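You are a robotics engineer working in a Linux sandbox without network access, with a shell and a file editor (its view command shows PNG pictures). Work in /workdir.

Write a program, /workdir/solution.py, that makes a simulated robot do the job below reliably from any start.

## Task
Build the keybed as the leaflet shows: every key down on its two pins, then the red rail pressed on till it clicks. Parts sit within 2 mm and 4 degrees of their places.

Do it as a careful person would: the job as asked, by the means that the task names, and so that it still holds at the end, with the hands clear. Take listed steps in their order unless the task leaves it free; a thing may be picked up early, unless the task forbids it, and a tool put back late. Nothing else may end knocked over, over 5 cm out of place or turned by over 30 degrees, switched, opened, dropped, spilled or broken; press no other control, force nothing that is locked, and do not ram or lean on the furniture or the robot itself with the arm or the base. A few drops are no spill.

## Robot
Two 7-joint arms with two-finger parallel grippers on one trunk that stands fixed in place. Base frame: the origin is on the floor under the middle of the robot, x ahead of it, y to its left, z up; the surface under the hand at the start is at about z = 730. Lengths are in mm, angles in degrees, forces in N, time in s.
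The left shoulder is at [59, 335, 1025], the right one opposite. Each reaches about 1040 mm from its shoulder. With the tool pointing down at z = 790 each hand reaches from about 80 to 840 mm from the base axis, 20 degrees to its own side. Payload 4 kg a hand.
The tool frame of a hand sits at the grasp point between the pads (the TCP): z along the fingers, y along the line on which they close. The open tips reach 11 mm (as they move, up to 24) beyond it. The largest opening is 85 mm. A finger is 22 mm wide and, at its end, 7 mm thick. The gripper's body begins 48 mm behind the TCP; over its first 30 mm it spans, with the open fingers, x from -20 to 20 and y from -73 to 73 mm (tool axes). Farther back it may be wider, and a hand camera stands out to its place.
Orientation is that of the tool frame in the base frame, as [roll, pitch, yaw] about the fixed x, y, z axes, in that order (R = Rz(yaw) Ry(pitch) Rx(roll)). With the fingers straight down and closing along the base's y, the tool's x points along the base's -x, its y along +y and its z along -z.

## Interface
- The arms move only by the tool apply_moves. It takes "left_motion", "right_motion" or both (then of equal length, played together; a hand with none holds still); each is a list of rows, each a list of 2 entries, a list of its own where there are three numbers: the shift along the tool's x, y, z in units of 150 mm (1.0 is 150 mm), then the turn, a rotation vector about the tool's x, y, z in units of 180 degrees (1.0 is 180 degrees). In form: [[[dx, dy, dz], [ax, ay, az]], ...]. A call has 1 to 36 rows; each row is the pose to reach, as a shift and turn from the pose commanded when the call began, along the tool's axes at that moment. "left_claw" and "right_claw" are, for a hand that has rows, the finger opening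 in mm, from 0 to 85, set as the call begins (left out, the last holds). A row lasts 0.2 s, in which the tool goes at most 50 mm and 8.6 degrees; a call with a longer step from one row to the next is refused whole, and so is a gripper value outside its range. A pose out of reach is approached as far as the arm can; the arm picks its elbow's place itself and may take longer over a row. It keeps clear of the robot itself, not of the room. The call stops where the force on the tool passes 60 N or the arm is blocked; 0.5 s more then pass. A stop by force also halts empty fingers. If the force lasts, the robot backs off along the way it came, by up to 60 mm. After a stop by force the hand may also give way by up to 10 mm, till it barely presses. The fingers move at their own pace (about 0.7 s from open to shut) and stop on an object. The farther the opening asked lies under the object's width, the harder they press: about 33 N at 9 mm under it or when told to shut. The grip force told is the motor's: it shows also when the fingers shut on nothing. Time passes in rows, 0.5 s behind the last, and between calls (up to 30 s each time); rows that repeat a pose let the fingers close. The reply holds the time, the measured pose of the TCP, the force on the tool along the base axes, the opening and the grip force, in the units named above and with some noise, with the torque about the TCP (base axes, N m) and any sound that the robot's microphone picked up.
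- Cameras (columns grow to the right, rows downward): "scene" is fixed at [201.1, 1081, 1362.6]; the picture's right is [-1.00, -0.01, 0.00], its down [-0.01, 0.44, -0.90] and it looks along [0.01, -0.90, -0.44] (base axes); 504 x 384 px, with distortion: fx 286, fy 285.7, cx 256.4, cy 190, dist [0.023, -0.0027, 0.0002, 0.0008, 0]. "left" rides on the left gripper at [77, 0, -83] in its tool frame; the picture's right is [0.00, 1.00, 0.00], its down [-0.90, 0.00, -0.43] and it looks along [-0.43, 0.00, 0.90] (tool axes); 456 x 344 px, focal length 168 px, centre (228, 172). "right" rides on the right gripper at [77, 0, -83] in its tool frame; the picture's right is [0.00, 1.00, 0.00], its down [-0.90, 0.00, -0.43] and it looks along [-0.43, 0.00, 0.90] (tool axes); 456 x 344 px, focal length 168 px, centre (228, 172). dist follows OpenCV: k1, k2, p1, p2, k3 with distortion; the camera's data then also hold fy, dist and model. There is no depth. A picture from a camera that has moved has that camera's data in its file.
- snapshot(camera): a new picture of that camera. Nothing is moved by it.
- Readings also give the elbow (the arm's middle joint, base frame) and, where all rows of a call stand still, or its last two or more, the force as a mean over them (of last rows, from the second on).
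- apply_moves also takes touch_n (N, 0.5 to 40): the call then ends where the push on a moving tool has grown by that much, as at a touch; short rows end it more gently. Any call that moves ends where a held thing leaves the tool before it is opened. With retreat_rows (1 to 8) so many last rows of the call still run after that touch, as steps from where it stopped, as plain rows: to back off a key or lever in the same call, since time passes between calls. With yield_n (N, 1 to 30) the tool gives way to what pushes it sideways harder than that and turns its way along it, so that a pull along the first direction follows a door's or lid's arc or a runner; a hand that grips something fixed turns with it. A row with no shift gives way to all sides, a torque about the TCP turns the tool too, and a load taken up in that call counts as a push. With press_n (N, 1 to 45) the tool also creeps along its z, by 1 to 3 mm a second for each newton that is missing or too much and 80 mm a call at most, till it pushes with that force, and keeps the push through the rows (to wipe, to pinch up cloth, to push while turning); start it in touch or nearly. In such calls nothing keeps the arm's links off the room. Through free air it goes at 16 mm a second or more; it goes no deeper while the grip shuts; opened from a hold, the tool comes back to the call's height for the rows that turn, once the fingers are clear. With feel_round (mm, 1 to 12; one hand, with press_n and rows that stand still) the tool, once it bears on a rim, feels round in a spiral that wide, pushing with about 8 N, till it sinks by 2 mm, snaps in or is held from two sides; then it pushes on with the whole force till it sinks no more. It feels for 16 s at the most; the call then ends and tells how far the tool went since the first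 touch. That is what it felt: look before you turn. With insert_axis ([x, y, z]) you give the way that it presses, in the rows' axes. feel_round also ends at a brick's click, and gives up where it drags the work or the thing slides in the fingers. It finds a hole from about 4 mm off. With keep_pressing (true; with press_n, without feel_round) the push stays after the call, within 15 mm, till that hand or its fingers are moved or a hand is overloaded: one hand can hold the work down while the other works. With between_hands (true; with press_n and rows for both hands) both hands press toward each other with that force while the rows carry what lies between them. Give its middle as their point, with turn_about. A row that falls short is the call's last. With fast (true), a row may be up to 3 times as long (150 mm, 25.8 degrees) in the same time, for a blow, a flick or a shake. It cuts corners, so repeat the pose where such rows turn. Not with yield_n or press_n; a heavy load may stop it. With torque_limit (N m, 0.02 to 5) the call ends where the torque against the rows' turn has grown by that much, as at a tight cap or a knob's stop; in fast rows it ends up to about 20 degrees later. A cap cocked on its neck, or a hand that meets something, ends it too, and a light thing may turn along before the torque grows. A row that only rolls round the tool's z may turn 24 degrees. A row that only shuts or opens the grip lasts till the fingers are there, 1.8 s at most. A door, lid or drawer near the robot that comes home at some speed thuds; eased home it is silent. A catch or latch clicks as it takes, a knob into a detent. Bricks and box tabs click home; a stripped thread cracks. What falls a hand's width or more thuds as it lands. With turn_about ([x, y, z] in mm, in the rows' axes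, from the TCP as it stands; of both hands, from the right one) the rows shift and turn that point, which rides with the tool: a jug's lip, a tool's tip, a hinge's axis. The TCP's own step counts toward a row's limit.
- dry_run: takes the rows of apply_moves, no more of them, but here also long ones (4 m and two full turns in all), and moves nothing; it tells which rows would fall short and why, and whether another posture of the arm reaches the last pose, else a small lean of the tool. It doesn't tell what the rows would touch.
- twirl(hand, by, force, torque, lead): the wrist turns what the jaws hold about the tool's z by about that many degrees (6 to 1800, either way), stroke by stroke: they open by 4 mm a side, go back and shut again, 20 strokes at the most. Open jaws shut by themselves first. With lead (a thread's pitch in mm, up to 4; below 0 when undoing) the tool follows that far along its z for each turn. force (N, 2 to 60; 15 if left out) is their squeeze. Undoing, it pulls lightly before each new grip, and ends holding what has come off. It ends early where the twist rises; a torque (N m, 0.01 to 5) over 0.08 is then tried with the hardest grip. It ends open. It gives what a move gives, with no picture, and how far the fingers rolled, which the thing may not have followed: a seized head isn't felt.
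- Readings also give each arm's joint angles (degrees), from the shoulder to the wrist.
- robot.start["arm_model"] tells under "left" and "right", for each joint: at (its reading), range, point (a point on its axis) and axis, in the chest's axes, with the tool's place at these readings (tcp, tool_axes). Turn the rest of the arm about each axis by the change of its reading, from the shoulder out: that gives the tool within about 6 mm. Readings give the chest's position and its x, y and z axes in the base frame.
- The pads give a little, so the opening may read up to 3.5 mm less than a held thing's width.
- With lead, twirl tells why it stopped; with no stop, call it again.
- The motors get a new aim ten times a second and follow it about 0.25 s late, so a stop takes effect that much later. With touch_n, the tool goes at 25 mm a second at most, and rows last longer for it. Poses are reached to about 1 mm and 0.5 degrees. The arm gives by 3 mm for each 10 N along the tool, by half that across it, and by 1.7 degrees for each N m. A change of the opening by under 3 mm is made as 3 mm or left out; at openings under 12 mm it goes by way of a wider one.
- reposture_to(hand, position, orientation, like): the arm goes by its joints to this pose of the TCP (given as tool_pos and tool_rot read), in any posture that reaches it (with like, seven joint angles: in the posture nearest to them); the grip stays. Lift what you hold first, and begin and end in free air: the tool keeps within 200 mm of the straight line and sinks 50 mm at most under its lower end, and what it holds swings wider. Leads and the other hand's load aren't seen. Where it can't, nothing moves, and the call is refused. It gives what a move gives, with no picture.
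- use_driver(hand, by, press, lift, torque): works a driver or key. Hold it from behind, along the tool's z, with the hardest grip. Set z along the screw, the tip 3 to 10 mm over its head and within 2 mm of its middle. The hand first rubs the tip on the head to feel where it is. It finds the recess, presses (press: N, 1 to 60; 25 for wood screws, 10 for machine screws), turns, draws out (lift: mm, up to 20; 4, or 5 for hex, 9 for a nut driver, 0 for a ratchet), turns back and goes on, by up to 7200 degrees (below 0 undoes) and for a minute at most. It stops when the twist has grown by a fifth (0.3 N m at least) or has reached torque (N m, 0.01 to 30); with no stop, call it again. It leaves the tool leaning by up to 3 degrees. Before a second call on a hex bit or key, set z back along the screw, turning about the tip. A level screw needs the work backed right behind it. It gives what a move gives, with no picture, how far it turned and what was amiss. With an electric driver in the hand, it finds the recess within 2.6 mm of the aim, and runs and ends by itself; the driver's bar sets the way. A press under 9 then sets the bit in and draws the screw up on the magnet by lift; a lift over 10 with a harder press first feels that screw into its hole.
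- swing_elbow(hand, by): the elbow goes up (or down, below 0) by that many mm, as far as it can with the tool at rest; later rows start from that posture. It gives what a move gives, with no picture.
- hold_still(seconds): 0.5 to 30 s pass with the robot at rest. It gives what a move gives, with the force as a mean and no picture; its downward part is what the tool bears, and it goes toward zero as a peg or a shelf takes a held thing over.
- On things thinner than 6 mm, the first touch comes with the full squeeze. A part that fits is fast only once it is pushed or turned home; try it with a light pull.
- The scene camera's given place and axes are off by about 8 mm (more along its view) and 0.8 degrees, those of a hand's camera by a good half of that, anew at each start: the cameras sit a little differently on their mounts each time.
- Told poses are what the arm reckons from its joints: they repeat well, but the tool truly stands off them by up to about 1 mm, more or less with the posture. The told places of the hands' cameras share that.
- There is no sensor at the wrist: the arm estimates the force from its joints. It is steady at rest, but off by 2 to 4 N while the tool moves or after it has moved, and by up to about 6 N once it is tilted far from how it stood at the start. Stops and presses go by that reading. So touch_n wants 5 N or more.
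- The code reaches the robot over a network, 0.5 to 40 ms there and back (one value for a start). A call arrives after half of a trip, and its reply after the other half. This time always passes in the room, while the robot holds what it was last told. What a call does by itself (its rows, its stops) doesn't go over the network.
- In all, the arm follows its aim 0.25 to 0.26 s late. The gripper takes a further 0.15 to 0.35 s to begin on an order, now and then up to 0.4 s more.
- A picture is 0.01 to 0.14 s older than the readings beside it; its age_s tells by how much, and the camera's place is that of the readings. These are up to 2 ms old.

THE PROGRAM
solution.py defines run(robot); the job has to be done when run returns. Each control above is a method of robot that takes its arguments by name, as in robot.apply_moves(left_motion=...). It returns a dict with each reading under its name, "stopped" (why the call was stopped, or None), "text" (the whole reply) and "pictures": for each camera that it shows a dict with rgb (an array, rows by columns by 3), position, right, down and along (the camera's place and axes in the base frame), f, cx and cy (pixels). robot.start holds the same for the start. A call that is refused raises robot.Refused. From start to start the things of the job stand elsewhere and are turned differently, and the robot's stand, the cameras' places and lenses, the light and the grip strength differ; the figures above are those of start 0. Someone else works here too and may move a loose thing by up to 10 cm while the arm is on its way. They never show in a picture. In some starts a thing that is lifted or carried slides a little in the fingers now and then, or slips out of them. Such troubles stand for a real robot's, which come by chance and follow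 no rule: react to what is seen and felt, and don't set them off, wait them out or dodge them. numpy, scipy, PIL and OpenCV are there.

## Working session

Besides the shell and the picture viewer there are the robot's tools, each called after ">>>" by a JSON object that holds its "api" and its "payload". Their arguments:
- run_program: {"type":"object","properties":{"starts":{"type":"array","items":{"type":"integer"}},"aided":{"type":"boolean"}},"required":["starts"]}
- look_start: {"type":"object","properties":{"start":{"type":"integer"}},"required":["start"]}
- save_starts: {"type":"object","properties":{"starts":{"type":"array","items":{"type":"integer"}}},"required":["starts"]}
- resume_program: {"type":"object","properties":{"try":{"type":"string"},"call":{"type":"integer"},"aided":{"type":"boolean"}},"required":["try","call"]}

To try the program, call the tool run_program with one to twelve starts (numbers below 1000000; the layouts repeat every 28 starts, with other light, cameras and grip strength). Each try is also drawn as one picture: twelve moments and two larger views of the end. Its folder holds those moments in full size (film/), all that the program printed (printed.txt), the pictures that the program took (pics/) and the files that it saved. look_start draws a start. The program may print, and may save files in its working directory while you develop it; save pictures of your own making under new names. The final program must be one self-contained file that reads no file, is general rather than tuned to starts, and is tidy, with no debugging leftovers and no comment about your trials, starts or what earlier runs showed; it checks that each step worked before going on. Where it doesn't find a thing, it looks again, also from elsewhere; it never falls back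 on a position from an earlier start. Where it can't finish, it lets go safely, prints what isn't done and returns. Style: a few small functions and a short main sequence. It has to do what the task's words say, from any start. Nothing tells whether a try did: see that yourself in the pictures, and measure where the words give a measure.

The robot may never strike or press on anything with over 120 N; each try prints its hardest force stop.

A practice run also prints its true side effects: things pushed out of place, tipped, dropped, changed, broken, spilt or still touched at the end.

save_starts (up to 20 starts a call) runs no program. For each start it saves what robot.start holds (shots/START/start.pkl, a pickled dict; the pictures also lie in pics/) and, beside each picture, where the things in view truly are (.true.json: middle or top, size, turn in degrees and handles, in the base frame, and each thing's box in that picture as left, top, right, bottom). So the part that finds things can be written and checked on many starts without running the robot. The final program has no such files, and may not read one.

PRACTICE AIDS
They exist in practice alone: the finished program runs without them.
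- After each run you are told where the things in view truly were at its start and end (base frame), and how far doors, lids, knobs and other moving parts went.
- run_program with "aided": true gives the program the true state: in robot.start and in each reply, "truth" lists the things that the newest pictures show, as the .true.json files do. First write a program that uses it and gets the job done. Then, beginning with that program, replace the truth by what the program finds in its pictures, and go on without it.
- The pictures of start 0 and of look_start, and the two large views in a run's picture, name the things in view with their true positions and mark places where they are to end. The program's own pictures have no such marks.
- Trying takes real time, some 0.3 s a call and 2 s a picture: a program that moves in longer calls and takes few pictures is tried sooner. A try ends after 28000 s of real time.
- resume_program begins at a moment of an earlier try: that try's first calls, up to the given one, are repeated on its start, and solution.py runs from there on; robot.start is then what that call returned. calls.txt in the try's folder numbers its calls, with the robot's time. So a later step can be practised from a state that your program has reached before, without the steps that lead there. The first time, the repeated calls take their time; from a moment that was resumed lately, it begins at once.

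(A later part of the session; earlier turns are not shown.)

```bash
cd /workdir && ls runs/018_start62 runs/018_start62/film; grep -n "" runs/018_start62/log.txt | awk -F'[][]' '$2>=325 && $2<=490' | cut -c1-260 | grep -v "follow.*stop  F \[.*\] open 85" | head -150
```

```text
runs/018_start62:
calls.txt
film
film.png
log.pkl
log.txt
pics
printed.txt
solution.py

runs/018_start62/film:
00_0s.png
01_48s.png
02_110s.png
03_177s.png
04_278s.png
05_390s.png
06_605s.png
07_788s.png
08_980s.png
09_1223s.png
10_1430s.png
11_1674s.png
350:[325]   follow right [668.5, -212.7, 822.7, -175.4, -15.1, -0.0] {} err [-0.5, 0.3, 0.3, 0.0, -0.1, 0.1] stop  F [1.1, -0.7, 0.1] open 11.2 
351:[326]   refine view 47 frame moved [0.1, 0.1, -0.0, 0.1, -0.0, -0.0] at [663.2, -162.5, 730.0, 4.7, -0.0, -0.0] support 0.51
352:[326]   refine view 47 frame moved [0.1, 0.1, -0.0, 0.1, -0.0, -0.0] at [663.2, -162.5, 730.0, 4.7, -0.0, -0.0] support 0.51
353:[327]   follow right [668.6, -212.6, 813.7, -175.3, -15.1, 0.0] {'touch_n': 8} err [-0.2, -0.2, 0.2, 0.0, -0.0, 0.1] stop  F [1.0, -1.2, 0.8] open 11.2 
354:[328]   follow right [668.6, -212.6, 808.7, -175.3, -15.1, 0.0] {'touch_n': 8} err [0.0, -0.4, -0.1, 0.0, -0.0, 0.1] stop  F [0.5, -1.0, -0.2] open 10.9 
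355:[329]   follow right [668.6, -212.6, 789.7, -175.3, -15.1, 0.0] {'touch_n': 6} err [0.0, 0.2, -0.3, 0.0, -0.0, 0.1] stop  F [0.4, 0.0, 0.6] open 10.9 
356:[329] set_on [0.1, -0.3, 1.7, 0.0, 0.0, -0.1] False
357:[330]   follow right [668.6, -212.6, 789.7, -175.3, -15.1, 0.0] {'right_claw': 15.9} err [0.1, 0.2, -0.1, 0.0, -0.0, 0.1] stop  F [0.3, -0.1, 0.9] open 15.7 
358:[331]   follow right [668.6, -212.6, 817.7, -175.3, -15.1, 0.0] {} err [-0.0, -0.0, 0.6, -0.1, -0.0, 0.1] stop  F [-1.3, -0.6, 0.4] open 15.7 
359:[332]   follow right [668.6, -212.6, 817.7, -175.3, -15.1, 0.0] {'right_claw': 0.0} err [0.2, -0.1, -0.5, 0.0, -0.0, 0.1] stop  F [-0.9, -0.9, 0.5] open 0.0 
360:[333]   follow right [694.9, -210.5, 815.1, -175.3, 0.0, 0.0] {} err [0.1, 0.1, 0.1, 0.0, -0.1, -0.1] stop  F [0.4, 0.6, -1.0] open 0.0 
361:[334]   follow right [694.9, -210.5, 788.1, -175.3, 0.0, 0.0] {'touch_n': 6} err [-0.4, 0.4, 6.8, 0.0, -0.1, -0.1] stop row 19 (right hand): the force on the tool change F [0.3, 0.6, 0.4] open 0.0 
362:[335]   follow right [694.9, -210.5, 827.1, -175.3, -0.0, -0.0] {} err [-0.1, -0.1, 0.2, 0.0, -0.2, -0.1] stop  F [-0.2, -1.0, -2.2] open 0.0 
363:[335] press 6 N height -0.2 0s
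364:[335] install rail
365:[335] take right rail at [698.3, -335.8, 730.0, -3.9, -0.0, -0.0] grip [-77.1, 0.0, 33.0, 180.0, -5.0, 0.0]
366:[336]   follow right [695.0, -210.4, 827.3, -175.3, -0.2, -0.1] {'right_claw': 45.0} err [0.0, 0.1, -0.3, -0.0, 0.1, 0.0] stop  F [-0.2, -1.0, -2.2] open 45.1 
367:[337]   follow right [621.4, -330.5, 808.0, -183.9, -5.0, 0.0] {} err [0.3, 0.2, 0.4, -0.1, -0.0, -0.0] stop  F [-1.7, 0.3, -0.1] open 45.1 
368:[338]   refine view 48 rail moved [0.0, 0.0, 0.0, -0.1, -0.0, -0.0] at [698.4, -335.8, 730.0, -4.0, -0.0, -0.0] support 0.71
369:[339]   follow right [621.3, -330.6, 808.2, -184.0, -5.0, 0.0] {'right_claw': 34.0} err [0.2, 0.0, 0.1, -0.0, -0.0, -0.0] stop  F [-1.8, 0.2, 0.0] open 33.9 
370:[340]   follow right [621.5, -330.4, 791.0, -184.0, -5.0, 0.0] {} err [0.0, 0.3, -0.8, 0.0, 0.1, -0.0] stop  F [-1.5, 0.4, 1.2] open 33.9 
371:[341]   follow right [621.5, -330.4, 763.0, -184.0, -5.0, 0.0] {'touch_n': 8} err [0.0, -0.0, 0.2, 0.0, 0.1, -0.0] stop  F [-0.5, 0.2, 0.5] open 33.9 
372:[342]   follow right [621.5, -330.4, 763.0, -184.0, -5.0, 0.0] {'right_claw': 0.0} err [-0.1, -0.0, 0.5, 0.0, 0.2, -0.0] stop  F [-0.4, 0.2, 1.3] open 24.1 
373:[343]   follow right [733.3, -234.1, 822.0, -85.3, -4.8, -0.0] {} err [87.1, -120.2, -4.7, -98.2, -5.7, 4.8] stop row 5 (right hand): the held thing left the tool; F [-0.1, -0.7, -1.2] open 0.0 
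374:[343] MISHAP the right arm was stopped on its way
375:[344]   follow right [621.5, -330.4, 810.2, -184.0, -5.0, 0.0] {'right_claw': 12.0} err [1.0, -0.3, -0.1, 0.0, -0.0, -0.0] stop  F [0.1, -0.7, -1.2] open 12.0 
376:[345]   follow right [621.5, -330.4, 838.2, -184.0, -5.0, 0.0] {} err [0.9, -0.0, 0.3, 0.0, -0.0, -0.0] stop  F [0.6, -1.4, -1.0] open 12.0 
377:[346]   follow right [330.0, -480.0, 980.0, -90.0, -0.0, 0.0] {} err [-0.6, -1.2, 0.1, -0.0, 0.1, 0.0] stop  F [-0.1, 0.4, -0.8] open 12.0 
378:[347] survey 49
379:[348]   follow left [330.2, 480.2, 980.1, 89.9, 0.1, 0.1] {'left_claw': 85.0} err [-0.2, -0.0, 0.1, -0.0, -0.0, 0.0] stop  F [-1.3, -1.1, -0.8] open 84.8 
380:[349]   follow left [564.8, 422.3, 900.0, 17.8, -11.9, 0.0] {} err [-0.3, 0.2, -0.5, 0.3, 0.0, 0.2] stop  F [-0.8, 0.8, 0.6] open 84.8 
381:[351]   follow left [560.2, 103.7, 900.0, 15.6, -9.7, 0.0] {} err [-1.2, -0.5, 0.3, 0.0, -0.0, 0.2] stop  F [-0.3, -0.4, 0.2] open 84.8 
382:[353]   follow left [696.0, 107.2, 900.0, 10.8, 4.2, -0.0] {} err [-0.5, 0.1, 0.7, -0.2, 0.2, -0.3] stop  F [-0.9, -1.6, -1.0] open 84.8 
383:[355]   follow left [702.7, 113.0, 900.0, 85.7, -1.4, 0.0] {} err [0.1, -0.0, 0.6, -0.1, -0.1, 0.1] stop  F [-0.8, -1.1, 0.4] open 84.8 
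384:[357]   follow left [696.4, 322.1, 900.0, 90.2, -0.3, 0.0] {} err [-0.0, 0.5, -0.3, 0.1, -0.2, 0.1] stop  F [0.5, -0.4, 0.9] open 84.8 
385:[359]   follow left [750.8, 402.4, 900.0, 180.0, -25.5, 0.0] {} err [-0.4, 0.1, 0.8, -0.0, -0.2, 0.0] stop  F [0.1, -0.5, 0.2] open 84.8 
386:[361]   follow left [750.2, 133.8, 900.0, 180.4, -24.3, 0.0] {} err [0.7, 0.2, -0.9, 0.2, 0.2, 0.0] stop  F [-1.1, -1.1, -1.0] open 84.8 
387:[363]   follow left [487.0, 266.3, 900.0, 181.9, 0.9, 0.0] {} err [-0.1, 0.1, 0.4, -0.3, -0.0, -0.1] stop  F [-2.4, -2.3, 1.1] open 84.8 
388:[365]   follow left [417.5, 414.9, 900.0, 93.7, -1.8, -0.0] {} err [0.3, 0.1, 0.0, -0.1, 0.1, 0.0] stop  F [-1.2, -1.6, 0.1] open 84.8 
389:[367]   follow left [421.6, 82.7, 900.0, 88.3, -2.0, 0.0] {} err [0.2, -0.9, -0.7, 0.2, -0.0, -0.0] stop  F [-0.5, 0.2, -0.3] open 84.8 
391:[370]   follow left [330.0, 480.0, 980.0, 90.0, -0.0, 0.0] {} err [-0.3, -0.4, 0.2, -0.1, -0.1, 0.0] stop  F [0.3, -1.2, 0.0] open 84.8 
402:[391] hunt rail from [697.0, -335.0, 777.0, -4.0, 0.0, -0.0] within 110: [697.0, -336.0, 730.0, 176.0, 0.0, 0.0] roll 0 support 0.53 22s
403:[391] survey wall 811 fr[663.0, -162.0, 5.0]0.58 ra[697.0, -336.0, 176.0]0.53 25s
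404:[391] install rail
405:[391] take right rail at [696.7, -336.3, 730.0, -4.1, -0.0, -0.0] grip [-75.0, 0.0, 32.1, 180.0, -0.0, 0.0]
406:[392]   follow right [416.6, -108.2, 900.0, -85.3, 1.8, 0.0] {'right_claw': 45.0} err [-0.1, -0.3, 0.2, 0.0, -0.1, 0.1] stop  F [-0.2, 0.2, -0.7] open 45.1 
407:[393]   follow right [621.9, -331.0, 807.1, -184.1, 0.0, 0.0] {} err [-0.2, 0.3, 0.6, 0.1, 0.1, 0.1] stop  F [0.7, -1.3, -0.1] open 45.1 
408:[394]   refine view 69 rail moved [0.2, 0.1, 0.0, -0.2, -0.0, -0.0] at [697.0, -336.3, 730.0, -4.2, -0.0, -0.0] support 0.72
409:[395]   follow right [622.0, -331.1, 807.4, -184.0, 0.1, 0.1] {'right_claw': 34.0} err [-0.1, 0.1, 0.3, 0.1, -0.1, 0.0] stop  F [0.7, -1.2, -0.1] open 34.4 
410:[396]   follow right [622.2, -330.7, 790.1, -184.2, 0.0, 0.0] {} err [-0.3, -0.5, 0.1, 0.3, 0.1, 0.1] stop  F [-0.1, -0.9, -0.2] open 34.4 
411:[397]   follow right [622.2, -330.7, 762.1, -184.2, 0.0, 0.0] {'touch_n': 8} err [0.0, 0.2, 0.6, -0.2, -0.3, -0.2] stop  F [-0.9, -0.8, -0.6] open 34.4 
412:[398]   follow right [622.2, -330.7, 762.1, -184.2, 0.0, 0.0] {'right_claw': 0.0} err [0.2, 0.1, 0.7, -0.2, -0.3, -0.2] stop  F [-0.5, -1.1, -0.7] open 24.1 
413:[399]   follow right [732.9, -232.1, 821.1, -85.5, -0.3, -0.0] {} err [1.0, 0.3, 0.2, -0.3, -0.1, 0.4] stop  F [0.5, -1.5, -0.9] open 24.1 
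414:[400]   refine view 70 frame moved [0.2, -0.7, -0.0, -0.2, 0.0, 0.0] at [663.5, -163.0, 730.0, 4.3, 0.0, 0.0] support 0.56
415:[400]   refine view 70 frame moved [0.2, -0.7, -0.0, -0.2, 0.0, 0.0] at [663.5, -163.0, 730.0, 4.3, 0.0, 0.0] support 0.56
416:[401]   follow right [732.9, -233.2, 812.3, -85.7, -0.3, 0.0] {'touch_n': 8} err [-0.1, -0.2, 0.1, -0.1, -0.1, 0.4] stop  F [0.2, -0.9, -0.9] open 24.1 
417:[402]   follow right [732.9, -233.2, 807.3, -85.7, -0.3, 0.0] {'touch_n': 8} err [0.1, 0.4, 0.2, -0.1, 0.0, -0.3] stop  F [0.5, -0.3, -0.9] open 24.1 
418:[403]   follow right [732.9, -233.2, 788.3, -85.7, -0.3, 0.0] {'touch_n': 6} err [-0.2, 0.6, 4.8, -0.1, -0.8, -0.1] stop  F [0.7, -0.3, 4.0] open 24.1 [1.3, 66.9, -20.8, 42.5, 18.8, 72.9, 78.7]
419:[403] set_on [0.7, -0.7, 7.9, -0.1, 0.8, 0.1] False
420:[404]   follow right [732.9, -233.2, 788.3, -85.7, -0.3, 0.0] {'right_claw': 29.1} err [-0.2, 0.6, 4.7, -0.1, -0.8, -0.1] stop  F [0.8, -0.6, -0.9] open 29.1 [1.3, 66.9, -20.8, 42.6, 18.8, 72.9, 78.7]
421:[405]   follow right [732.9, -233.2, 816.3, -85.7, -0.3, 0.0] {} err [-0.1, -0.0, 0.6, -0.1, -0.1, -0.2] stop  F [-0.3, 0.4, -0.9] open 29.1 
422:[406]   follow right [732.9, -233.2, 816.3, -85.7, -0.3, 0.0] {'right_claw': 0.0} err [-0.1, -0.0, 0.7, -0.1, -0.1, -0.2] stop  F [-0.3, 0.4, -0.8] open 0.0 
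423:[407]   follow right [724.5, -161.4, 817.1, -130.7, -10.0, -0.0] {} err [0.4, 0.5, 0.8, -0.0, 0.2, 0.0] stop  F [0.4, -0.7, -0.7] open 0.0 
424:[408]   follow right [724.5, -161.4, 790.1, -130.7, -10.0, -0.0] {'touch_n': 6} err [-2.5, 0.2, 14.7, -0.0, 0.3, 0.0] stop row 12 (right hand): the force on the tool change F [-0.6, -0.7, 0.3] open 0.0 
425:[409] PRESSED 819.1 chest axes: [[1.0, 0.0, 0.0011], [0.0, 1.0, 0.0], [-0.0011, 0.0, 1.0]]
426:[409]   follow right [724.6, -161.6, 805.0, -130.7, -9.9, -0.0] {'press_n': 33} err [-2.1, 2.2, -3.5, -0.2, 0.4, 0.2] stop  F [-15.7, -6.9, 31.5] open 0.0 [6.0, 60.6, -14.3, 54.8, 8.2, 57.9, 32.8]
427:[410]   follow right [717.3, -170.1, 868.6, -130.7, -9.9, -0.0] {} err [0.7, 0.3, -27.4, -0.0, 0.1, 0.0] stop  F [-1.1, -0.8, 0.7] open 0.0 [4.9, 56.5, -15.1, 56.2, 7.7, 60.5, 33.4]
428:[410] press 33 N height 4.8 0s
429:[411]   follow right [720.1, -167.2, 841.5, -130.7, -9.8, 0.0] {'right_claw': 0.0} err [-0.1, -0.1, -0.0, 0.0, -0.0, -0.0] stop  F [-1.2, -0.8, 0.8] open 0.0 
430:[412]   follow right [717.4, -75.8, 817.1, -145.7, -10.0, -0.0] {} err [-0.3, -0.4, 0.1, -0.0, -0.1, 0.0] stop  F [0.2, -1.7, -0.5] open 0.0 
431:[413]   follow right [717.4, -75.8, 790.1, -145.7, -10.0, -0.0] {'touch_n': 6} err [-3.3, -0.4, 15.6, -0.0, -0.1, 0.0] stop row 12 (right hand): the force on the tool change F [-1.1, -0.4, 1.4] open 0.0 
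432:[414] PRESSED 829.1 chest axes: [[1.0, 0.0, 0.0012], [0.0, 1.0, 0.0001], [-0.0012, -0.0001, 1.0]]
433:[414]   follow right [717.4, -75.7, 806.1, -145.7, -10.0, -0.0] {'press_n': 40} err [-7.3, 3.1, -1.4, -0.3, -0.6, 0.6] stop  F [-14.4, -8.6, 37.8] open 0.0 [16.9, 61.3, -8.4, 51.4, 6.3, 57.3, 10.7]
434:[415]   follow right [706.9, -82.8, 878.0, -145.7, -10.0, -0.0] {} err [-0.2, -0.3, -31.5, -0.0, -0.1, 0.0] stop  F [-0.9, -1.3, -0.1] open 0.0 [16.3, 56.7, -9.0, 53.5, 5.9, 60.3, 11.3]
435:[415] press 40 N height 8.8 0s
436:[416]   follow right [711.4, -79.4, 847.0, -145.7, -10.1, 0.0] {'right_claw': 0.0} err [-0.1, 0.1, 0.2, -0.0, -0.0, -0.0] stop  F [-1.0, -1.3, -0.2] open 0.0 
437:[417]   follow right [731.7, -243.7, 816.4, -160.7, -5.0, -0.0] {} err [-0.4, 0.2, -0.3, 0.2, -0.3, 0.1] stop  F [-1.1, -0.5, 0.1] open 0.0 
438:[418]   follow right [731.7, -243.7, 789.4, -160.7, -5.0, -0.0] {'touch_n': 6} err [-0.3, 0.3, 8.4, 0.2, 0.4, -0.2] stop row 17 (right hand): the force on the tool change F [-1.4, -1.3, 1.0] open 0.0 
439:[419] PRESSED 840.6 chest axes: [[1.0, 0.0, 0.0014], [0.0, 1.0, -0.0002], [-0.0014, 0.0002, 1.0]]
440:[419]   follow right [731.7, -243.7, 797.8, -160.7, -5.0, 0.0] {'press_n': 40} err [-1.3, 0.2, -0.5, 0.1, 0.7, -0.2] stop  F [-20.4, -5.8, 38.4] open 0.0 
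441:[420]   follow right [725.7, -245.8, 870.5, -160.7, -5.0, 0.0] {} err [-1.0, 0.4, -28.6, 0.2, 0.3, -0.2] stop  F [0.0, -0.6, 0.2] open 0.0 [4.5, 57.2, -5.5, 52.1, 3.7, 66.3, 10.9]
442:[420] press 40 N height 1.1 0s
443:[421]   follow right [729.1, -245.0, 842.1, -160.5, -4.7, -0.2] {'right_claw': 0.0} err [0.0, 0.1, 0.1, -0.0, -0.0, -0.0] stop  F [-0.1, -0.6, 0.3] open 0.0 
444:[422]   follow right [723.3, -159.6, 817.1, -160.7, -10.0, -0.0] {} err [0.8, -0.2, 0.3, -0.3, 0.0, 0.3] stop  F [1.2, -0.8, -1.0] open 0.0 
445:[423]   follow right [723.3, -159.6, 790.1, -160.7, -10.0, -0.0] {'touch_n': 6} err [-1.8, -0.3, 11.8, -0.3, 0.1, 0.3] stop row 14 (right hand): the force on the tool change F [-1.1, -0.7, 0.5] open 0.0 
446:[424] PRESSED 851.1 chest axes: [[1.0, 0.0, 0.0014], [0.0, 1.0, -0.0001], [-0.0014, 0.0001, 1.0]]
447:[424]   follow right [723.1, -159.6, 802.1, -160.8, -10.0, 0.0] {'press_n': 45} err [-7.3, 0.6, -4.4, -0.0, -0.7, 0.2] stop  F [-18.9, -7.2, 42.2] open 0.0 [12.0, 58.3, -4.6, 59.2, 3.9, 52.0, 3.0]
448:[425]   follow right [710.2, -164.1, 879.9, -160.8, -10.0, 0.0] {} err [-0.3, -0.5, -36.5, 0.2, -0.4, -0.1] stop  F [0.2, -1.8, -0.7] open 0.0 [11.6, 53.1, -5.0, 61.5, 3.7, 55.2, 3.3]
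449:[425] press 45 N height 1.9 0s
450:[425] MISHAP the rail is not down in its place
451:[426]   follow right [330.0, -480.0, 980.0, -90.0, -0.0, 0.0] {} err [-0.7, -0.1, 1.7, -0.0, -0.0, -0.3] stop  F [0.0, 0.1, 0.3] open 0.0 
452:[427] survey 71
453:[428]   follow left [329.9, 479.3, 980.3, 89.9, -0.1, -0.1] {'left_claw': 85.0} err [0.7, 0.1, 0.0, -0.0, -0.0, -0.0] stop  F [-0.7, -1.5, 0.8] open 84.8 
454:[429]   follow left [546.5, 373.9, 900.0, 12.5, -9.1, -0.0] {} err [0.1, 0.5, -0.9, -0.1, 0.0, -0.1] stop  F [-1.6, -3.1, -0.3] open 84.8 
455:[431]   follow left [568.3, 108.2, 900.0, 18.4, -8.7, 0.0] {} err [0.1, 0.1, -0.5, -0.0, -0.0, 0.3] stop  F [1.0, 1.5, 0.8] open 84.8 
456:[433]   follow left [696.5, 114.2, 900.0, 14.9, 4.0, 0.0] {} err [1.0, 0.2, -0.3, 0.1, -0.3, 0.1] stop  F [-2.6, -0.9, -0.5] open 84.8 
457:[435]   follow left [684.7, 71.3, 900.0, 93.0, 0.6, 0.0] {} err [0.9, 0.3, -0.3, 0.0, -0.1, -0.4] stop  F [-1.0, 0.0, 1.7] open 84.8 
458:[437]   follow left [689.2, 355.2, 900.0, 88.9, 1.8, 0.0] {} err [0.1, 0.5, -0.0, 0.3, -0.3, 0.2] stop  F [0.1, -2.0, 0.8] open 84.8 
459:[439]   follow left [763.3, 404.8, 900.0, 183.3, -25.9, 0.0] {} err [-0.5, 0.7, 0.3, -0.0, -0.2, 0.1] stop  F [-1.1, 0.0, 0.5] open 84.8 
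460:[441]   follow left [728.6, 151.3, 900.0, 179.0, -24.8, 0.0] {} err [0.7, -0.4, -0.6, 0.2, -0.2, -0.2] stop  F [-0.4, -1.5, 0.2] open 84.8 
461:[443]   follow left [487.3, 287.3, 900.0, 178.7, -1.1, 0.0] {} err [-0.5, -0.6, 0.5, -0.1, 0.1, 0.0] stop  F [-0.3, -1.0, -0.6] open 84.8 
462:[445]   follow left [405.6, 401.9, 900.0, 85.7, 0.0, 0.0] {} err [0.4, -0.2, 0.2, -0.1, -0.0, 0.3] stop  F [-0.4, -0.6, 0.6] open 84.8 
463:[447]   follow left [423.6, 95.1, 900.0, 88.1, 1.2, 0.0] {} err [0.1, 0.2, -0.3, -0.4, -0.0, -0.1] stop  F [-0.1, 0.1, -0.8] open 84.8 
465:[450]   follow left [330.0, 480.0, 980.0, 90.0, -0.0, 0.0] {} err [-0.2, 1.0, 1.0, 0.2, 0.1, -0.1] stop  F [-0.1, -2.0, -0.4] open 84.8 
476:[471] hunt rail from [727.0, -158.0, 755.0, 94.0, 0.0, -0.0] within 220: [735.0, -156.0, 755.0, -90.0, -0.0, 2.0] roll 0 support 0.53 28s
477:[471] survey wall 811 fr[663.0, -162.0, 5.0]0.54 ra[735.0, -156.0, 755.0, -90.0, -0.0, 2.0, 0.0]0.53 30s
478:[471] lay_aside rail
479:[471] take right rail at [735.3, -156.5, 755.5, -89.7, -0.2, 1.7] grip [-64.8, 0.0, 34.5, 0.0, -25.0, 0.0]
480:[472]   follow right [410.7, -99.5, 900.1, -94.0, -0.9, -0.1] {'right_claw': 45.0} err [0.1, -0.5, 0.0, 0.2, -0.0, -0.1] stop  F [-0.5, -0.1, 0.1] open 45.1 
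481:[473]   follow right [733.9, -91.8, 835.2, -88.9, -25.2, 1.9] {} err [0.4, -0.4, 0.0, -0.2, -0.0, 0.2] stop  F [1.0, -0.9, -0.3] open 45.1 
482:[474]   follow right [733.7, -91.9, 835.1, -89.0, -25.2, 2.0] {'right_claw': 34.0} err [0.3, -0.2, 0.1, -0.1, -0.0, 0.1] stop  F [1.1, -0.8, -0.2] open 34.4 
483:[475]   follow right [733.9, -91.8, 818.2, -88.9, -25.2, 1.9] {} err [-0.0, -0.1, 0.2, -0.2, -0.0, 0.2] stop  F [1.1, -1.1, -1.0] open 34.4 
484:[476]   follow right [733.9, -91.8, 790.2, -88.9, -25.2, 1.9] {'touch_n': 8} err [-0.2, -0.1, 0.3, 0.3, -0.0, -0.1] stop  F [0.7, -0.9, 0.0] open 34.4 
485:[477]   follow right [733.9, -91.8, 790.2, -88.9, -25.2, 1.9] {'right_claw': 0.0} err [-0.1, -0.0, 0.4, 0.3, -0.0, -0.1] stop  F [1.1, -1.1, 0.1] open 24.1 
486:[477] put_down right
487:[478]   follow right [528.8, -86.2, 794.9, -80.0, -25.0, 0.0] {} err [-8.1, 9.0, 13.8, 1.5, -0.7, 0.9] stop  F [7.2, 0.9, 20.6] open 26.9 [-8.9, 51.7, -37.3, 91.7, 4.6, 39.6, 82.4]
488:[478] MISHAP the right arm was stopped on its way
489:[478] put_down right
490:[480]   follow right [551.2, -238.8, 794.9, -260.0, -25.0, 0.0] {} err [-2.0, 2.2, 3.3, 0.5, 0.0, 0.4] stop row 10 (right hand): the held thing left the tool F [-1.4, 1.8, -0.7] open 0.0 
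491:[480] MISHAP the right arm was stopped on its way
492:[481]   follow right [551.2, -238.8, 798.7, -260.0, -25.0, 0.0] {'right_claw': 12.0} err [-0.5, 2.1, 0.4, 0.5, 0.0, 0.4] stop  F [-2.1, 1.6, 0.3] open 11.5 [60.8, 66.0, 69.8, 92.6, -40.8, 59.0, -67.0]
493:[482]   follow right [551.2, -238.8, 826.7, -260.0, -25.0, 0.0] {} err [-0.9, 2.1, 0.4, 0.5, 0.0, 0.4] stop  F [-0.7, 0.1, -1.7] open 12.0 [61.2, 63.5, 71.5, 91.8, -38.4, 61.5, -67.2]
494:[484]   follow right [330.0, -480.0, 980.0, -90.0, -0.0, 0.0] {} err [2.5, 0.8, 3.2, 0.2, 0.2, -0.5] stop  F [-0.3, 0.5, -0.6] open 12.0 [6.9, 5.1, 39.4, 114.7, -3.2, 61.7, 124.2]
495:[485] survey 91
496:[486]   follow left [330.3, 480.2, 979.9, 90.2, 0.1, -0.1] {'left_claw': 85.0} err [-0.3, 0.3, 0.1, 0.0, -0.0, 0.0] stop  F [-1.0, -1.3, -0.1] open 84.8 
497:[487]   follow left [566.9, 404.6, 900.0, 18.8, -10.6, -0.0] {} err [-0.9, -0.1, -0.6, -0.1, -0.0, -0.1] stop  F [-0.8, -1.6, 1.9] open 84.8 
498:[489]   follow left [556.0, 154.0, 900.0, 11.2, -9.0, 0.0] {} err [-0.3, -0.2, 0.2, -0.0, -0.1, 0.1] stop  F [-0.4, -0.6, 0.2] open 84.8 
```

```bash
cd /workdir && cat > lg.sh <<'EOF'
#!/bin/sh
# lg.sh run from to
awk -F'[][]' -v a=$2 -v b=$3 '$2>=a && $2<=b' runs/$1/log.txt | grep -v "follow.*stop  F \[.*\] open 8[45]" | sed 's/stop row [0-9]* ([a-z]* hand): the force on the tool change/TOUCH/; s/stop  F/F/; s/  follow //' | cut -c1-${4:-200}
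EOF
chmod +x lg.sh; ./lg.sh 018_start57 268 312 | grep -v "touch_n': 8" ; echo; ./lg.sh 018_start57 312 420 | grep -v "^\[[0-9]*\] \(left\|right\)" | head -30
```

```text
[268] left [637.3, 45.4, 802.4, 60.0, 0.1, 0.0] {} err [-0.3, -0.5, -0.6, 0.3, -0.1, -0.1] F [0.4, -0.9, 2.6] open 11.3 
[269] left [637.3, 45.4, 771.4, 60.0, 0.1, 0.0] {'touch_n': 6} err [0.2, -0.8, 0.7, 0.3, -0.0, -0.1] F [0.8, -0.6, 4.1] open 11.3 
[270] left [637.3, 45.4, 771.4, 60.0, 0.1, 0.0] {'left_claw': 21.3} err [-0.0, -0.1, 0.7, -0.2, -0.0, -0.1] F [1.1, -1.8, 2.6] open 21.1 
[271] left [637.3, 45.4, 799.4, 60.0, 0.1, 0.0] {} err [0.2, -0.4, 0.3, -0.2, -0.0, -0.1] F [-0.5, -1.4, 1.0] open 21.1 
[271] take right black key at [640.0, 50.0, 730.0, 60.0, -0.0, 0.0] grip [-22.1, 0.0, 43.2, 180.0, -5.0, 0.0]
[272] left [330.0, 480.0, 980.0, 90.0, -0.0, 0.0] {} err [-0.7, 0.3, 1.4, 0.0, -0.0, 0.1] F [1.7, -0.2, 2.7] open 21.1 
[274] right [329.8, -480.6, 980.1, -90.0, -0.2, -0.1] {'right_claw': 45.0} err [-0.1, 0.0, -0.1, -0.0, 0.0, 0.0] F [-1.5, -2.5, 0.1] open 44.9 
[275] right [628.9, 30.9, 818.2, -120.0, -5.0, 0.0] {} err [-0.8, 0.3, -1.4, 0.2, 0.2, -0.0] F [-2.3, -0.7, 0.2] open 44.9 
[276]   refine view 43 black key moved [-0.6, 0.1, -0.0, -0.2, -0.0, 0.0] at [639.6, 49.5, 730.0, 59.8, -0.0, 0.0] support 0.49
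[276]   refine view 43 black key moved [-7.4, 0.2, -0.0, -0.2, -0.0, 0.0] at [636.2, 43.7, 730.0, 59.8, -0.0, 0.0] support 0.52
[277] right [629.3, 31.2, 817.5, -119.9, -4.9, 0.0] {'right_claw': 19.5} err [-0.3, 0.2, -0.8, 0.1, 0.1, -0.0] F [-2.3, -0.7, 0.2] open 19.5 
[278] right [625.0, 24.6, 801.2, -120.2, -5.0, -0.0] {} err [-0.0, 0.8, -0.2, -0.1, 0.2, 0.0] F [-1.6, -1.2, 0.2] open 19.5 
[280] right [625.0, 24.6, 773.2, -120.2, -5.0, -0.0] {'right_claw': 0.0} err [0.3, 0.3, -0.4, 0.0, -0.2, 0.1] F [-1.9, -2.7, 0.0] open 11.7 
[281] right [644.7, -203.5, 820.7, -180.1, -5.2, -0.0] {} err [0.7, -0.0, -0.5, 0.0, -0.3, 0.2] F [-1.3, -0.9, 0.3] open 11.3 
[282]   refine view 44 frame moved [-0.3, 0.1, 0.0, 0.1, -0.0, 0.0] at [639.1, -179.9, 730.0, -0.0, -0.0, 0.0] support 0.6
[282]   refine view 44 frame moved [-0.3, 0.1, 0.0, 0.1, -0.0, 0.0] at [639.1, -179.9, 730.0, -0.0, -0.0, 0.0] support 0.6
[285] right [644.4, -203.4, 787.7, -180.0, -5.2, -0.0] {'touch_n': 6} err [-0.9, 0.1, 12.3, -0.1, -0.3, 0.2] TOUCHd F [-1.7, -1.7, 0.0] open 11.3 
[285] set_on [-0.0, -0.3, 14.4, -0.1, 0.3, -0.2] True
[286] right [644.4, -203.4, 820.7, -180.0, -5.2, -0.0] {} err [0.5, 0.1, -0.1, -0.1, -0.3, 0.2] F [0.4, -2.2, -1.4] open 11.3 
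[287]   refine view 45 frame moved [0.0, -0.1, 0.0, -0.0, -0.0, 0.0] at [639.2, -180.0, 730.0, -0.0, -0.0, 0.0] support 0.6
[287]   refine view 45 frame moved [0.0, -0.1, 0.0, -0.0, -0.0, 0.0] at [639.2, -180.0, 730.0, -0.0, -0.0, 0.0] support 0.6
[290] right [644.5, -203.5, 787.7, -180.0, -5.2, -0.0] {'touch_n': 6} err [-1.4, -0.3, 11.9, 0.3, -0.0, -0.0] TOUCHd F [-1.6, 0.1, -0.3] open 11.3 
[290] set_on [0.3, 0.4, 14.0, 0.3, 0.0, -0.0] True
[291] right [644.5, -203.5, 820.7, -180.0, -5.2, -0.0] {} err [-0.1, -0.8, -0.2, 0.3, -0.0, -0.0] F [-0.9, -2.1, 0.0] open 11.3 
[292]   refine view 46 frame moved [0.1, 0.0, 0.0, -0.1, -0.0, 0.0] at [639.2, -179.9, 730.0, -0.1, -0.0, 0.0] support 0.58
[292]   refine view 46 frame moved [0.1, 0.0, 0.0, -0.1, -0.0, 0.0] at [639.2, -179.9, 730.0, -0.1, -0.0, 0.0] support 0.58
[295] right [643.2, -203.4, 787.7, -180.1, -5.2, -0.0] {'touch_n': 6} err [-1.2, -0.1, 11.9, -0.1, -0.0, 0.0] TOUCHd F [-1.9, 0.2, 1.0] open 11.3 
[295] set_on [-1.2, 0.1, 14.0, -0.1, 0.0, -0.0] True
[296] right [643.2, -203.4, 820.7, -180.1, -5.2, -0.0] {} err [0.2, 0.5, 0.0, -0.1, -0.0, 0.0] F [-1.9, 0.3, 0.9] open 11.3 
[297]   refine view 47 frame moved [-0.1, -0.0, 0.0, 0.0, -0.0, 0.0] at [639.2, -180.0, 730.0, -0.1, -0.0, 0.0] support 0.59
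[297]   refine view 47 frame moved [-0.1, -0.0, 0.0, 0.0, -0.0, 0.0] at [639.2, -180.0, 730.0, -0.1, -0.0, 0.0] support 0.59
[300] right [645.7, -203.5, 787.7, -180.1, -5.2, -0.0] {'touch_n': 6} err [-1.6, -0.4, 12.1, -0.1, -0.0, 0.0] TOUCHd F [-1.7, -1.3, 3.1] open 11.3 
[300] set_on [1.8, 0.3, 14.2, -0.1, 0.0, -0.0] True
[301] right [645.7, -203.5, 820.7, -180.1, -5.2, -0.0] {} err [-0.5, 0.1, -0.2, 0.4, -0.0, -0.0] F [-2.3, -0.5, 0.6] open 11.3 
[302]   refine view 48 frame moved [0.1, 0.0, 0.0, 0.0, -0.0, 0.0] at [639.3, -180.0, 730.0, -0.0, -0.0, 0.0] support 0.6
[302]   refine view 48 frame moved [0.1, 0.0, 0.0, 0.0, -0.0, 0.0] at [639.3, -180.0, 730.0, -0.0, -0.0, 0.0] support 0.6
[305] right [644.6, -204.4, 787.7, -180.0, -5.2, -0.0] {'touch_n': 6} err [-1.4, 0.1, 12.1, -0.2, 0.1, 0.0] TOUCHd F [-0.3, -0.9, 0.8] open 11.3 
[305] set_on [0.2, -1.1, 14.2, -0.2, -0.1, -0.0] True
[306] right [644.6, -204.4, 820.7, -180.0, -5.2, -0.0] {} err [0.1, -0.2, -0.2, -0.2, 0.1, 0.0] F [-1.2, 0.1, -0.8] open 11.3 
[307]   refine view 49 frame moved [-0.2, -0.0, 0.0, -0.0, -0.0, 0.0] at [639.0, -180.0, 730.0, -0.1, -0.0, 0.0] support 0.58
[307]   refine view 49 frame moved [-0.2, -0.0, 0.0, -0.0, -0.0, 0.0] at [639.0, -180.0, 730.0, -0.1, -0.0, 0.0] support 0.58
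[310] right [644.3, -202.6, 787.7, -180.1, -5.2, -0.0] {'touch_n': 6} err [-1.7, -0.3, 12.1, -0.1, 0.1, 0.0] TOUCHd F [-1.7, -1.2, 0.7] open 11.3 
[310] set_on [0.5, 1.1, 14.1, -0.1, -0.1, -0.0] True
[311] right [644.3, -202.6, 820.7, -180.1, -5.2, -0.0] {} err [-0.2, -0.2, 0.1, -0.1, -0.0, 0.0] F [-2.4, -0.5, -0.6] open 11.3 
[311] MISHAP the black key does not go onto its pins
[311] put_down right
[312] right [692.6, -325.0, 802.7, -180.0, -5.2, 0.0] {} err [0.5, 0.0, -0.4, -0.2, -0.0, 0.0] F [-3.3, -2.1, 0.7] open 11.3 

[317] survey 50
[361] hunt black key from [715.0, -325.0, 730.0, 0.0, -0.0, 0.0] within 110: [723.0, -325.0, 730.0, -0.0, 0.0, -0.0] roll 0 support 0.47 30s
[361] hunt black key from [760.0, 290.0, 730.0, 90.0, 0.0, 0.0] within 110: [772.0, 301.0, 729.0, -90.0, 0.0, -4.0] roll 180 support 0.36 24s
[361] survey wall 780 fr[639.0, -180.0, -0.0]0.62 ra[643.0, -445.0, 95.0]0.56 bl[723.0, -325.0, -0.0]0.47 bl[772.0, 301.0, 729.0, -90.0, 0.0, -4.0, 180.0]0.36 56s
[361] lay_aside black key
[361] take left black key at [771.8, 300.6, 728.7, -89.9, 0.2, -4.3] grip [-26.4, -0.0, 27.1, 0.0, -0.0, 0.0]
[370] MISHAP the black key is not in the fingers
[375] survey 70
[419] hunt black key from [770.0, 301.0, 729.0, -90.0, 0.0, -4.0] within 220: [448.0, 154.0, 730.0, 165.0, -0.0, -0.0] roll 0 support 0.44 33s
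[419] survey wall 780 fr[640.0, -180.0, -0.0]0.61 ra[643.0, -445.0, 95.0]0.59 bl[723.0, -325.0, -0.0]0.46 bl[448.0, 154.0, 165.0]0.44 36s
[419] install black key
[419] take right black key at [447.7, 153.6, 730.0, 165.4, -0.0, -0.0] grip [-20.0, 0.0, 42.3, 180.0, -0.0, 0.0]
```

```bash
cd /workdir && ./lg.sh 018_start69 266 307 | grep -v "touch_n': 8"; echo;  ./lg.sh 018_start69 307 385 | grep -v "^\[[0-9]*\] \(left\|right\)" | head -30; cat dbg.py
```

```text
[266] right [701.3, -170.3, 816.7, -3.7, 5.0, 0.0] {} err [-0.1, 0.0, 0.3, 0.1, 0.2, 0.2] F [-0.5, -0.4, -1.9] open 0.0 
[266] press 6 N height -0.4 0s
[266] install black key
[266] take left black key at [754.5, 92.5, 729.9, -32.8, 0.0, -0.0] grip [-28.2, 0.0, 44.6, 180.0, -20.0, 0.0]
[267] right [330.0, -480.0, 980.0, -90.0, -0.0, 0.0] {} err [-1.8, 0.2, 2.2, -0.3, 0.3, -0.3] F [1.7, -0.7, -1.0] open 0.0 [-49.3, 5.7, -22.5, 113.8, 2.9, 61.2, 115.2]
[269] left [330.2, 479.9, 980.4, 90.2, 0.2, 0.2] {'left_claw': 45.0} err [0.0, 0.2, -0.1, -0.1, 0.0, -0.0] F [1.4, -0.9, 0.2] open 45.4 
[270] left [730.8, 107.8, 819.5, 147.2, -20.0, 0.0] {} err [0.7, 0.7, -0.3, -0.2, 0.0, 0.1] F [0.5, -0.4, -0.3] open 45.4 
[271]   refine view 57 black key moved [-0.8, -1.1, -0.0, 0.6, -0.0, 0.0] at [753.2, 92.0, 730.0, -32.2, -0.0, 0.0] support 0.46
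[272] left [730.3, 107.6, 819.3, 147.1, -20.0, 0.0] {'left_claw': 19.5} err [0.4, 0.4, -0.1, -0.1, 0.0, 0.0] F [0.5, -0.5, -0.4] open 19.1 
[273] left [729.3, 107.1, 802.6, 147.8, -20.0, -0.0] {} err [-0.1, 0.6, 0.5, -0.3, -0.0, 0.1] F [0.6, -0.3, 0.9] open 19.1 
[275] left [729.3, 107.1, 774.6, 147.8, -20.0, -0.0] {'left_claw': 0.0} err [-0.3, 0.2, -0.3, 0.2, -0.0, -0.1] F [1.6, 0.6, 1.4] open 11.2 
[276] left [712.9, -15.6, 822.4, 176.3, -20.0, -0.0] {} err [-0.5, 0.5, -0.2, 0.1, -0.0, -0.3] F [1.8, -1.7, 0.6] open 11.2 
[277]   refine view 58 frame moved [-0.1, 0.2, 0.0, -0.0, 0.0, -0.0] at [708.3, -88.1, 730.0, -3.8, 0.0, -0.0] support 0.66
[277]   refine view 58 frame moved [-0.1, 0.2, 0.0, -0.0, 0.0, -0.0] at [708.3, -88.1, 730.0, -3.8, 0.0, -0.0] support 0.66
[280] left [712.9, -15.4, 789.4, 176.2, -20.0, 0.0] {'touch_n': 6} err [-1.2, 0.1, 6.8, -0.1, 0.0, 0.2] TOUCHd F [0.8, 0.4, 0.1] open 10.8 
[280] set_on [-1.2, -0.4, 8.8, -0.2, -0.0, -0.2] True
[281] left [712.9, -15.4, 822.4, 176.2, -20.0, 0.0] {} err [-0.3, 0.3, 0.6, 0.2, 0.0, -0.3] F [1.9, -0.5, 1.0] open 10.8 
[282]   refine view 59 frame moved [-0.3, 0.3, 0.0, -0.0, 0.0, -0.0] at [708.0, -87.8, 730.0, -3.8, 0.0, -0.0] support 0.63
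[282]   refine view 59 frame moved [-0.3, 0.3, 0.0, -0.0, 0.0, -0.0] at [708.0, -87.8, 730.0, -3.8, 0.0, -0.0] support 0.63
[285] left [712.6, -15.1, 789.4, 176.2, -20.0, 0.0] {'touch_n': 6} err [-5.4, 0.5, 13.3, -0.1, 0.0, 0.3] TOUCHd  F [0.3, 0.0, 2.2] open 10.4 
[285] set_on [0.5, -0.8, 16.4, -0.2, -0.0, -0.3] True
[286] left [712.6, -15.1, 822.4, 176.2, -20.0, 0.0] {} err [0.2, 0.3, -0.3, -0.1, -0.1, 0.3] F [0.8, -0.4, 0.7] open 10.4 
[287]   refine view 60 frame moved [0.3, 0.1, -0.0, -0.0, 0.0, 0.0] at [708.3, -87.7, 730.0, -3.8, 0.0, 0.0] support 0.65
[287]   refine view 60 frame moved [0.3, 0.1, -0.0, -0.0, 0.0, 0.0] at [708.3, -87.7, 730.0, -3.8, 0.0, 0.0] support 0.65
[290] left [711.6, -14.9, 789.4, 176.2, -20.0, -0.0] {'touch_n': 6} err [-1.6, -0.1, 6.3, 0.3, 0.0, -0.3] TOUCHd F [-0.9, -0.8, 1.3] open 10.4 
[290] set_on [-2.0, 0.4, 8.5, 0.4, -0.0, 0.2] True
[291] left [711.6, -14.9, 822.4, 176.2, -20.0, -0.0] {} err [-0.7, 0.7, 0.1, -0.2, 0.0, -0.1] F [1.0, -0.1, -1.0] open 10.4 
[292]   refine view 61 frame moved [-0.1, -0.3, 0.0, 0.0, 0.0, -0.0] at [708.2, -88.1, 730.0, -3.8, 0.0, -0.0] support 0.65
[292]   refine view 61 frame moved [-0.1, -0.3, 0.0, 0.0, 0.0, -0.0] at [708.2, -88.1, 730.0, -3.8, 0.0, -0.0] support 0.65
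[295] left [714.1, -15.4, 789.4, 176.2, -20.0, 0.0] {'touch_n': 6} err [-5.5, 0.0, 13.5, -0.2, 0.0, -0.1] TOUCHd  F [0.2, -1.1, 0.4] open 10.4 
[295] set_on [1.8, 0.0, 16.6, -0.1, -0.0, 0.2] True
[296] left [714.1, -15.4, 822.4, 176.2, -20.0, 0.0] {} err [-0.3, -0.1, -0.1, 0.3, 0.0, -0.3] F [-0.1, -1.1, -0.2] open 10.4 
[297]   refine view 62 frame moved [0.0, 0.3, -0.0, 0.0, -0.0, 0.0] at [708.2, -87.8, 730.0, -3.8, -0.0, 0.0] support 0.67
[297]   refine view 62 frame moved [0.0, 0.3, -0.0, 0.0, -0.0, 0.0] at [708.2, -87.8, 730.0, -3.8, -0.0, 0.0] support 0.67
[300] left [712.7, -16.0, 789.4, 176.2, -20.0, -0.0] {'touch_n': 6} err [-10.0, -0.3, 16.6, 0.1, -0.6, 0.7] TOUCHd  F [-0.2, 0.4, 0.0] open 10.8 
[300] set_on [4.2, -1.2, 21.3, -0.2, 0.6, -0.7] True
[301] left [712.7, -16.0, 822.4, 176.2, -20.0, -0.0] {} err [-2.7, -0.4, -1.3, 0.1, -0.7, 0.6] F [-0.3, -0.2, -2.0] open 10.8 [34.7, 58.1, 8.0, 57.5, 2.9, 46.0, -29.4]
[302]   refine view 63 frame moved [0.1, 0.0, -0.0, -0.0, -0.0, 0.0] at [708.3, -87.7, 730.0, -3.8, -0.0, 0.0] support 0.64
[302]   refine view 63 frame moved [0.1, 0.0, -0.0, -0.0, -0.0, 0.0] at [708.3, -87.7, 730.0, -3.8, -0.0, 0.0] support 0.64
[305] left [713.0, -14.2, 789.4, 176.2, -20.0, -0.0] {'touch_n': 6} err [-4.9, 0.3, 11.8, -0.1, -0.2, 0.2] TOUCHd  F [-0.3, 0.2, 0.2] open 10.4 
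[305] set_on [0.7, 0.4, 14.8, -0.2, 0.2, -0.2] True
[306] left [713.0, -14.2, 822.4, 176.2, -20.0, -0.0] {} err [-0.4, 0.5, 0.1, 0.2, -0.1, -0.2] F [0.2, -1.6, -0.7] open 10.4 
[306] MISHAP the black key does not go onto its pins
[306] put_down left
[307] left [712.1, 75.0, 804.4, 180.0, -20.0, 0.0] {} err [0.0, -0.1, 0.0, -0.1, -0.2, -0.2] F [2.0, 0.3, 0.0] open 10.4 

[312] survey 64
[356] hunt black key from [740.0, 75.0, 730.0, 0.0, -0.0, 0.0] within 110: [742.0, 74.0, 730.0, -0.0, 0.0, -0.0] roll 0 support 0.56 32s
[356] survey wall 804 fr[708.0, -88.0, -4.0]0.67 ra[626.0, -351.0, 168.0]0.62 bl[488.0, 243.0, -10.0]0.57 bl[596.0, 76.0, -146.0]0.58 bl[748.0, 189.0, -145.0]0.57 bl[693.0, -282.0, 163.0]0.53 bl[742.0
[356] install black key
[356] take left black key at [742.2, 74.2, 730.0, -0.4, 0.0, -0.0] grip [-13.2, 0.0, 44.6, 180.0, -20.0, 0.0]
[361]   refine view 84 black key moved [-1.6, 0.5, -0.0, 0.5, 0.0, 0.0] at [740.6, 74.7, 730.0, 0.1, 0.0, 0.0] support 0.35
[367]   refine view 85 frame moved [-0.4, 0.4, -0.0, -0.0, -0.0, 0.0] at [708.0, -87.6, 730.0, -3.8, -0.0, 0.0] support 0.65
[367]   refine view 85 frame moved [-0.4, 0.4, -0.0, -0.0, -0.0, 0.0] at [708.0, -87.6, 730.0, -3.8, -0.0, 0.0] support 0.65
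[370] set_on [-0.0, -0.6, 11.0, -0.0, 0.4, -0.0] True
[372]   refine view 86 frame moved [-0.2, -0.3, -0.0, 0.0, 0.0, 0.0] at [707.8, -87.8, 730.0, -3.8, 0.0, 0.0] support 0.67
[372]   refine view 86 frame moved [-0.2, -0.3, -0.0, 0.0, 0.0, 0.0] at [707.8, -87.8, 730.0, -3.8, 0.0, 0.0] support 0.67
[375] set_on [-1.2, -0.3, 8.6, 0.0, -0.2, -0.1] True
[377]   refine view 87 frame moved [0.1, 0.1, 0.0, 0.0, 0.0, 0.0] at [708.0, -87.7, 730.0, -3.7, 0.0, 0.0] support 0.65
[377]   refine view 87 frame moved [0.1, 0.1, 0.0, 0.0, 0.0, 0.0] at [708.0, -87.7, 730.0, -3.7, 0.0, 0.0] support 0.65
[380] set_on [-1.7, 0.4, 2.0, -0.1, 0.2, -0.0] False
from harness import *
import os
G=load('a_base','b_shapes','c_vision','d_arm','e_plan','f_job');globals().update(G)
SH={s.name:s for s in WHITES+[BLACK,RAIL,FRAME]}
_FR=[FRAME]
def frame_shape(nb):
    while len(_FR[-1].boxes)<nb: 
        sh,seat=LEAFLET[len(_FR)-1];_FR.append(carrying(_FR[-1],sh,seat))
    return [f for f in _FR if len(f.boxes)==nb][0]
def getlog(run): return pickle.load(open(f'runs/{run}/log.pkl','rb'))
def mkview(l,mount=None): return View(l['pic'],mount or Part(None,inv(l['eye'])),l['hand'],l['opening'])
def survey_views(L,first=0,n=20):
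    M={}
    for l in L[first:first+n]: M.setdefault(l['side'],Part(None,inv(l['eye'])))
    return [mkview(l,M[l['side']]) for l in L[first:first+n]],M
def mkpart(f,key='pose'):
    return Part(frame_shape(len(f['boxes'])) if f['name']=='frame' else SH[f['name']],f[key])
def crop(l,v,parts,s=4,box=None,dots=True,gain=1.3):
    im=cv2.resize(np.clip(l['pic']['rgb']*gain,0,255).astype('u1')[...,::-1],None,fx=s,fy=s,interpolation=cv2.INTER_CUBIC)
    if dots:
      for p,c in zip(parts,[(0,0,255),(0,255,255),(255,0,255)]):
        for u,w in outline(v,p,parts)[2]: cv2.circle(im,(int(((u+.5)*s-.5)*16),int(((w+.5)*s-.5)*16)),12,c,-1,cv2.LINE_AA,4)
    x0,x1,y0,y1=box or (0,456,0,344)
    return im[y0*s:y1*s,x0*s:x1*s].copy()
if __name__=='__main__':
    L=getlog(sys.argv[1]);ims=[];s=int(sys.argv[2]);box=eval(sys.argv[3])
    for n in sys.argv[4:]:
        l=L[abs(int(n))];v=mkview(l);im=crop(l,v,[mkpart(f) for f in l['fits']],s,box,int(n)>0)
        cv2.putText(im,n,(4,16),0,.6,(0,255,0),2);ims.append(im)
    mont(ims,'v/a.png',max(1,min(len(ims),1500//ims[0].shape[1])))
```

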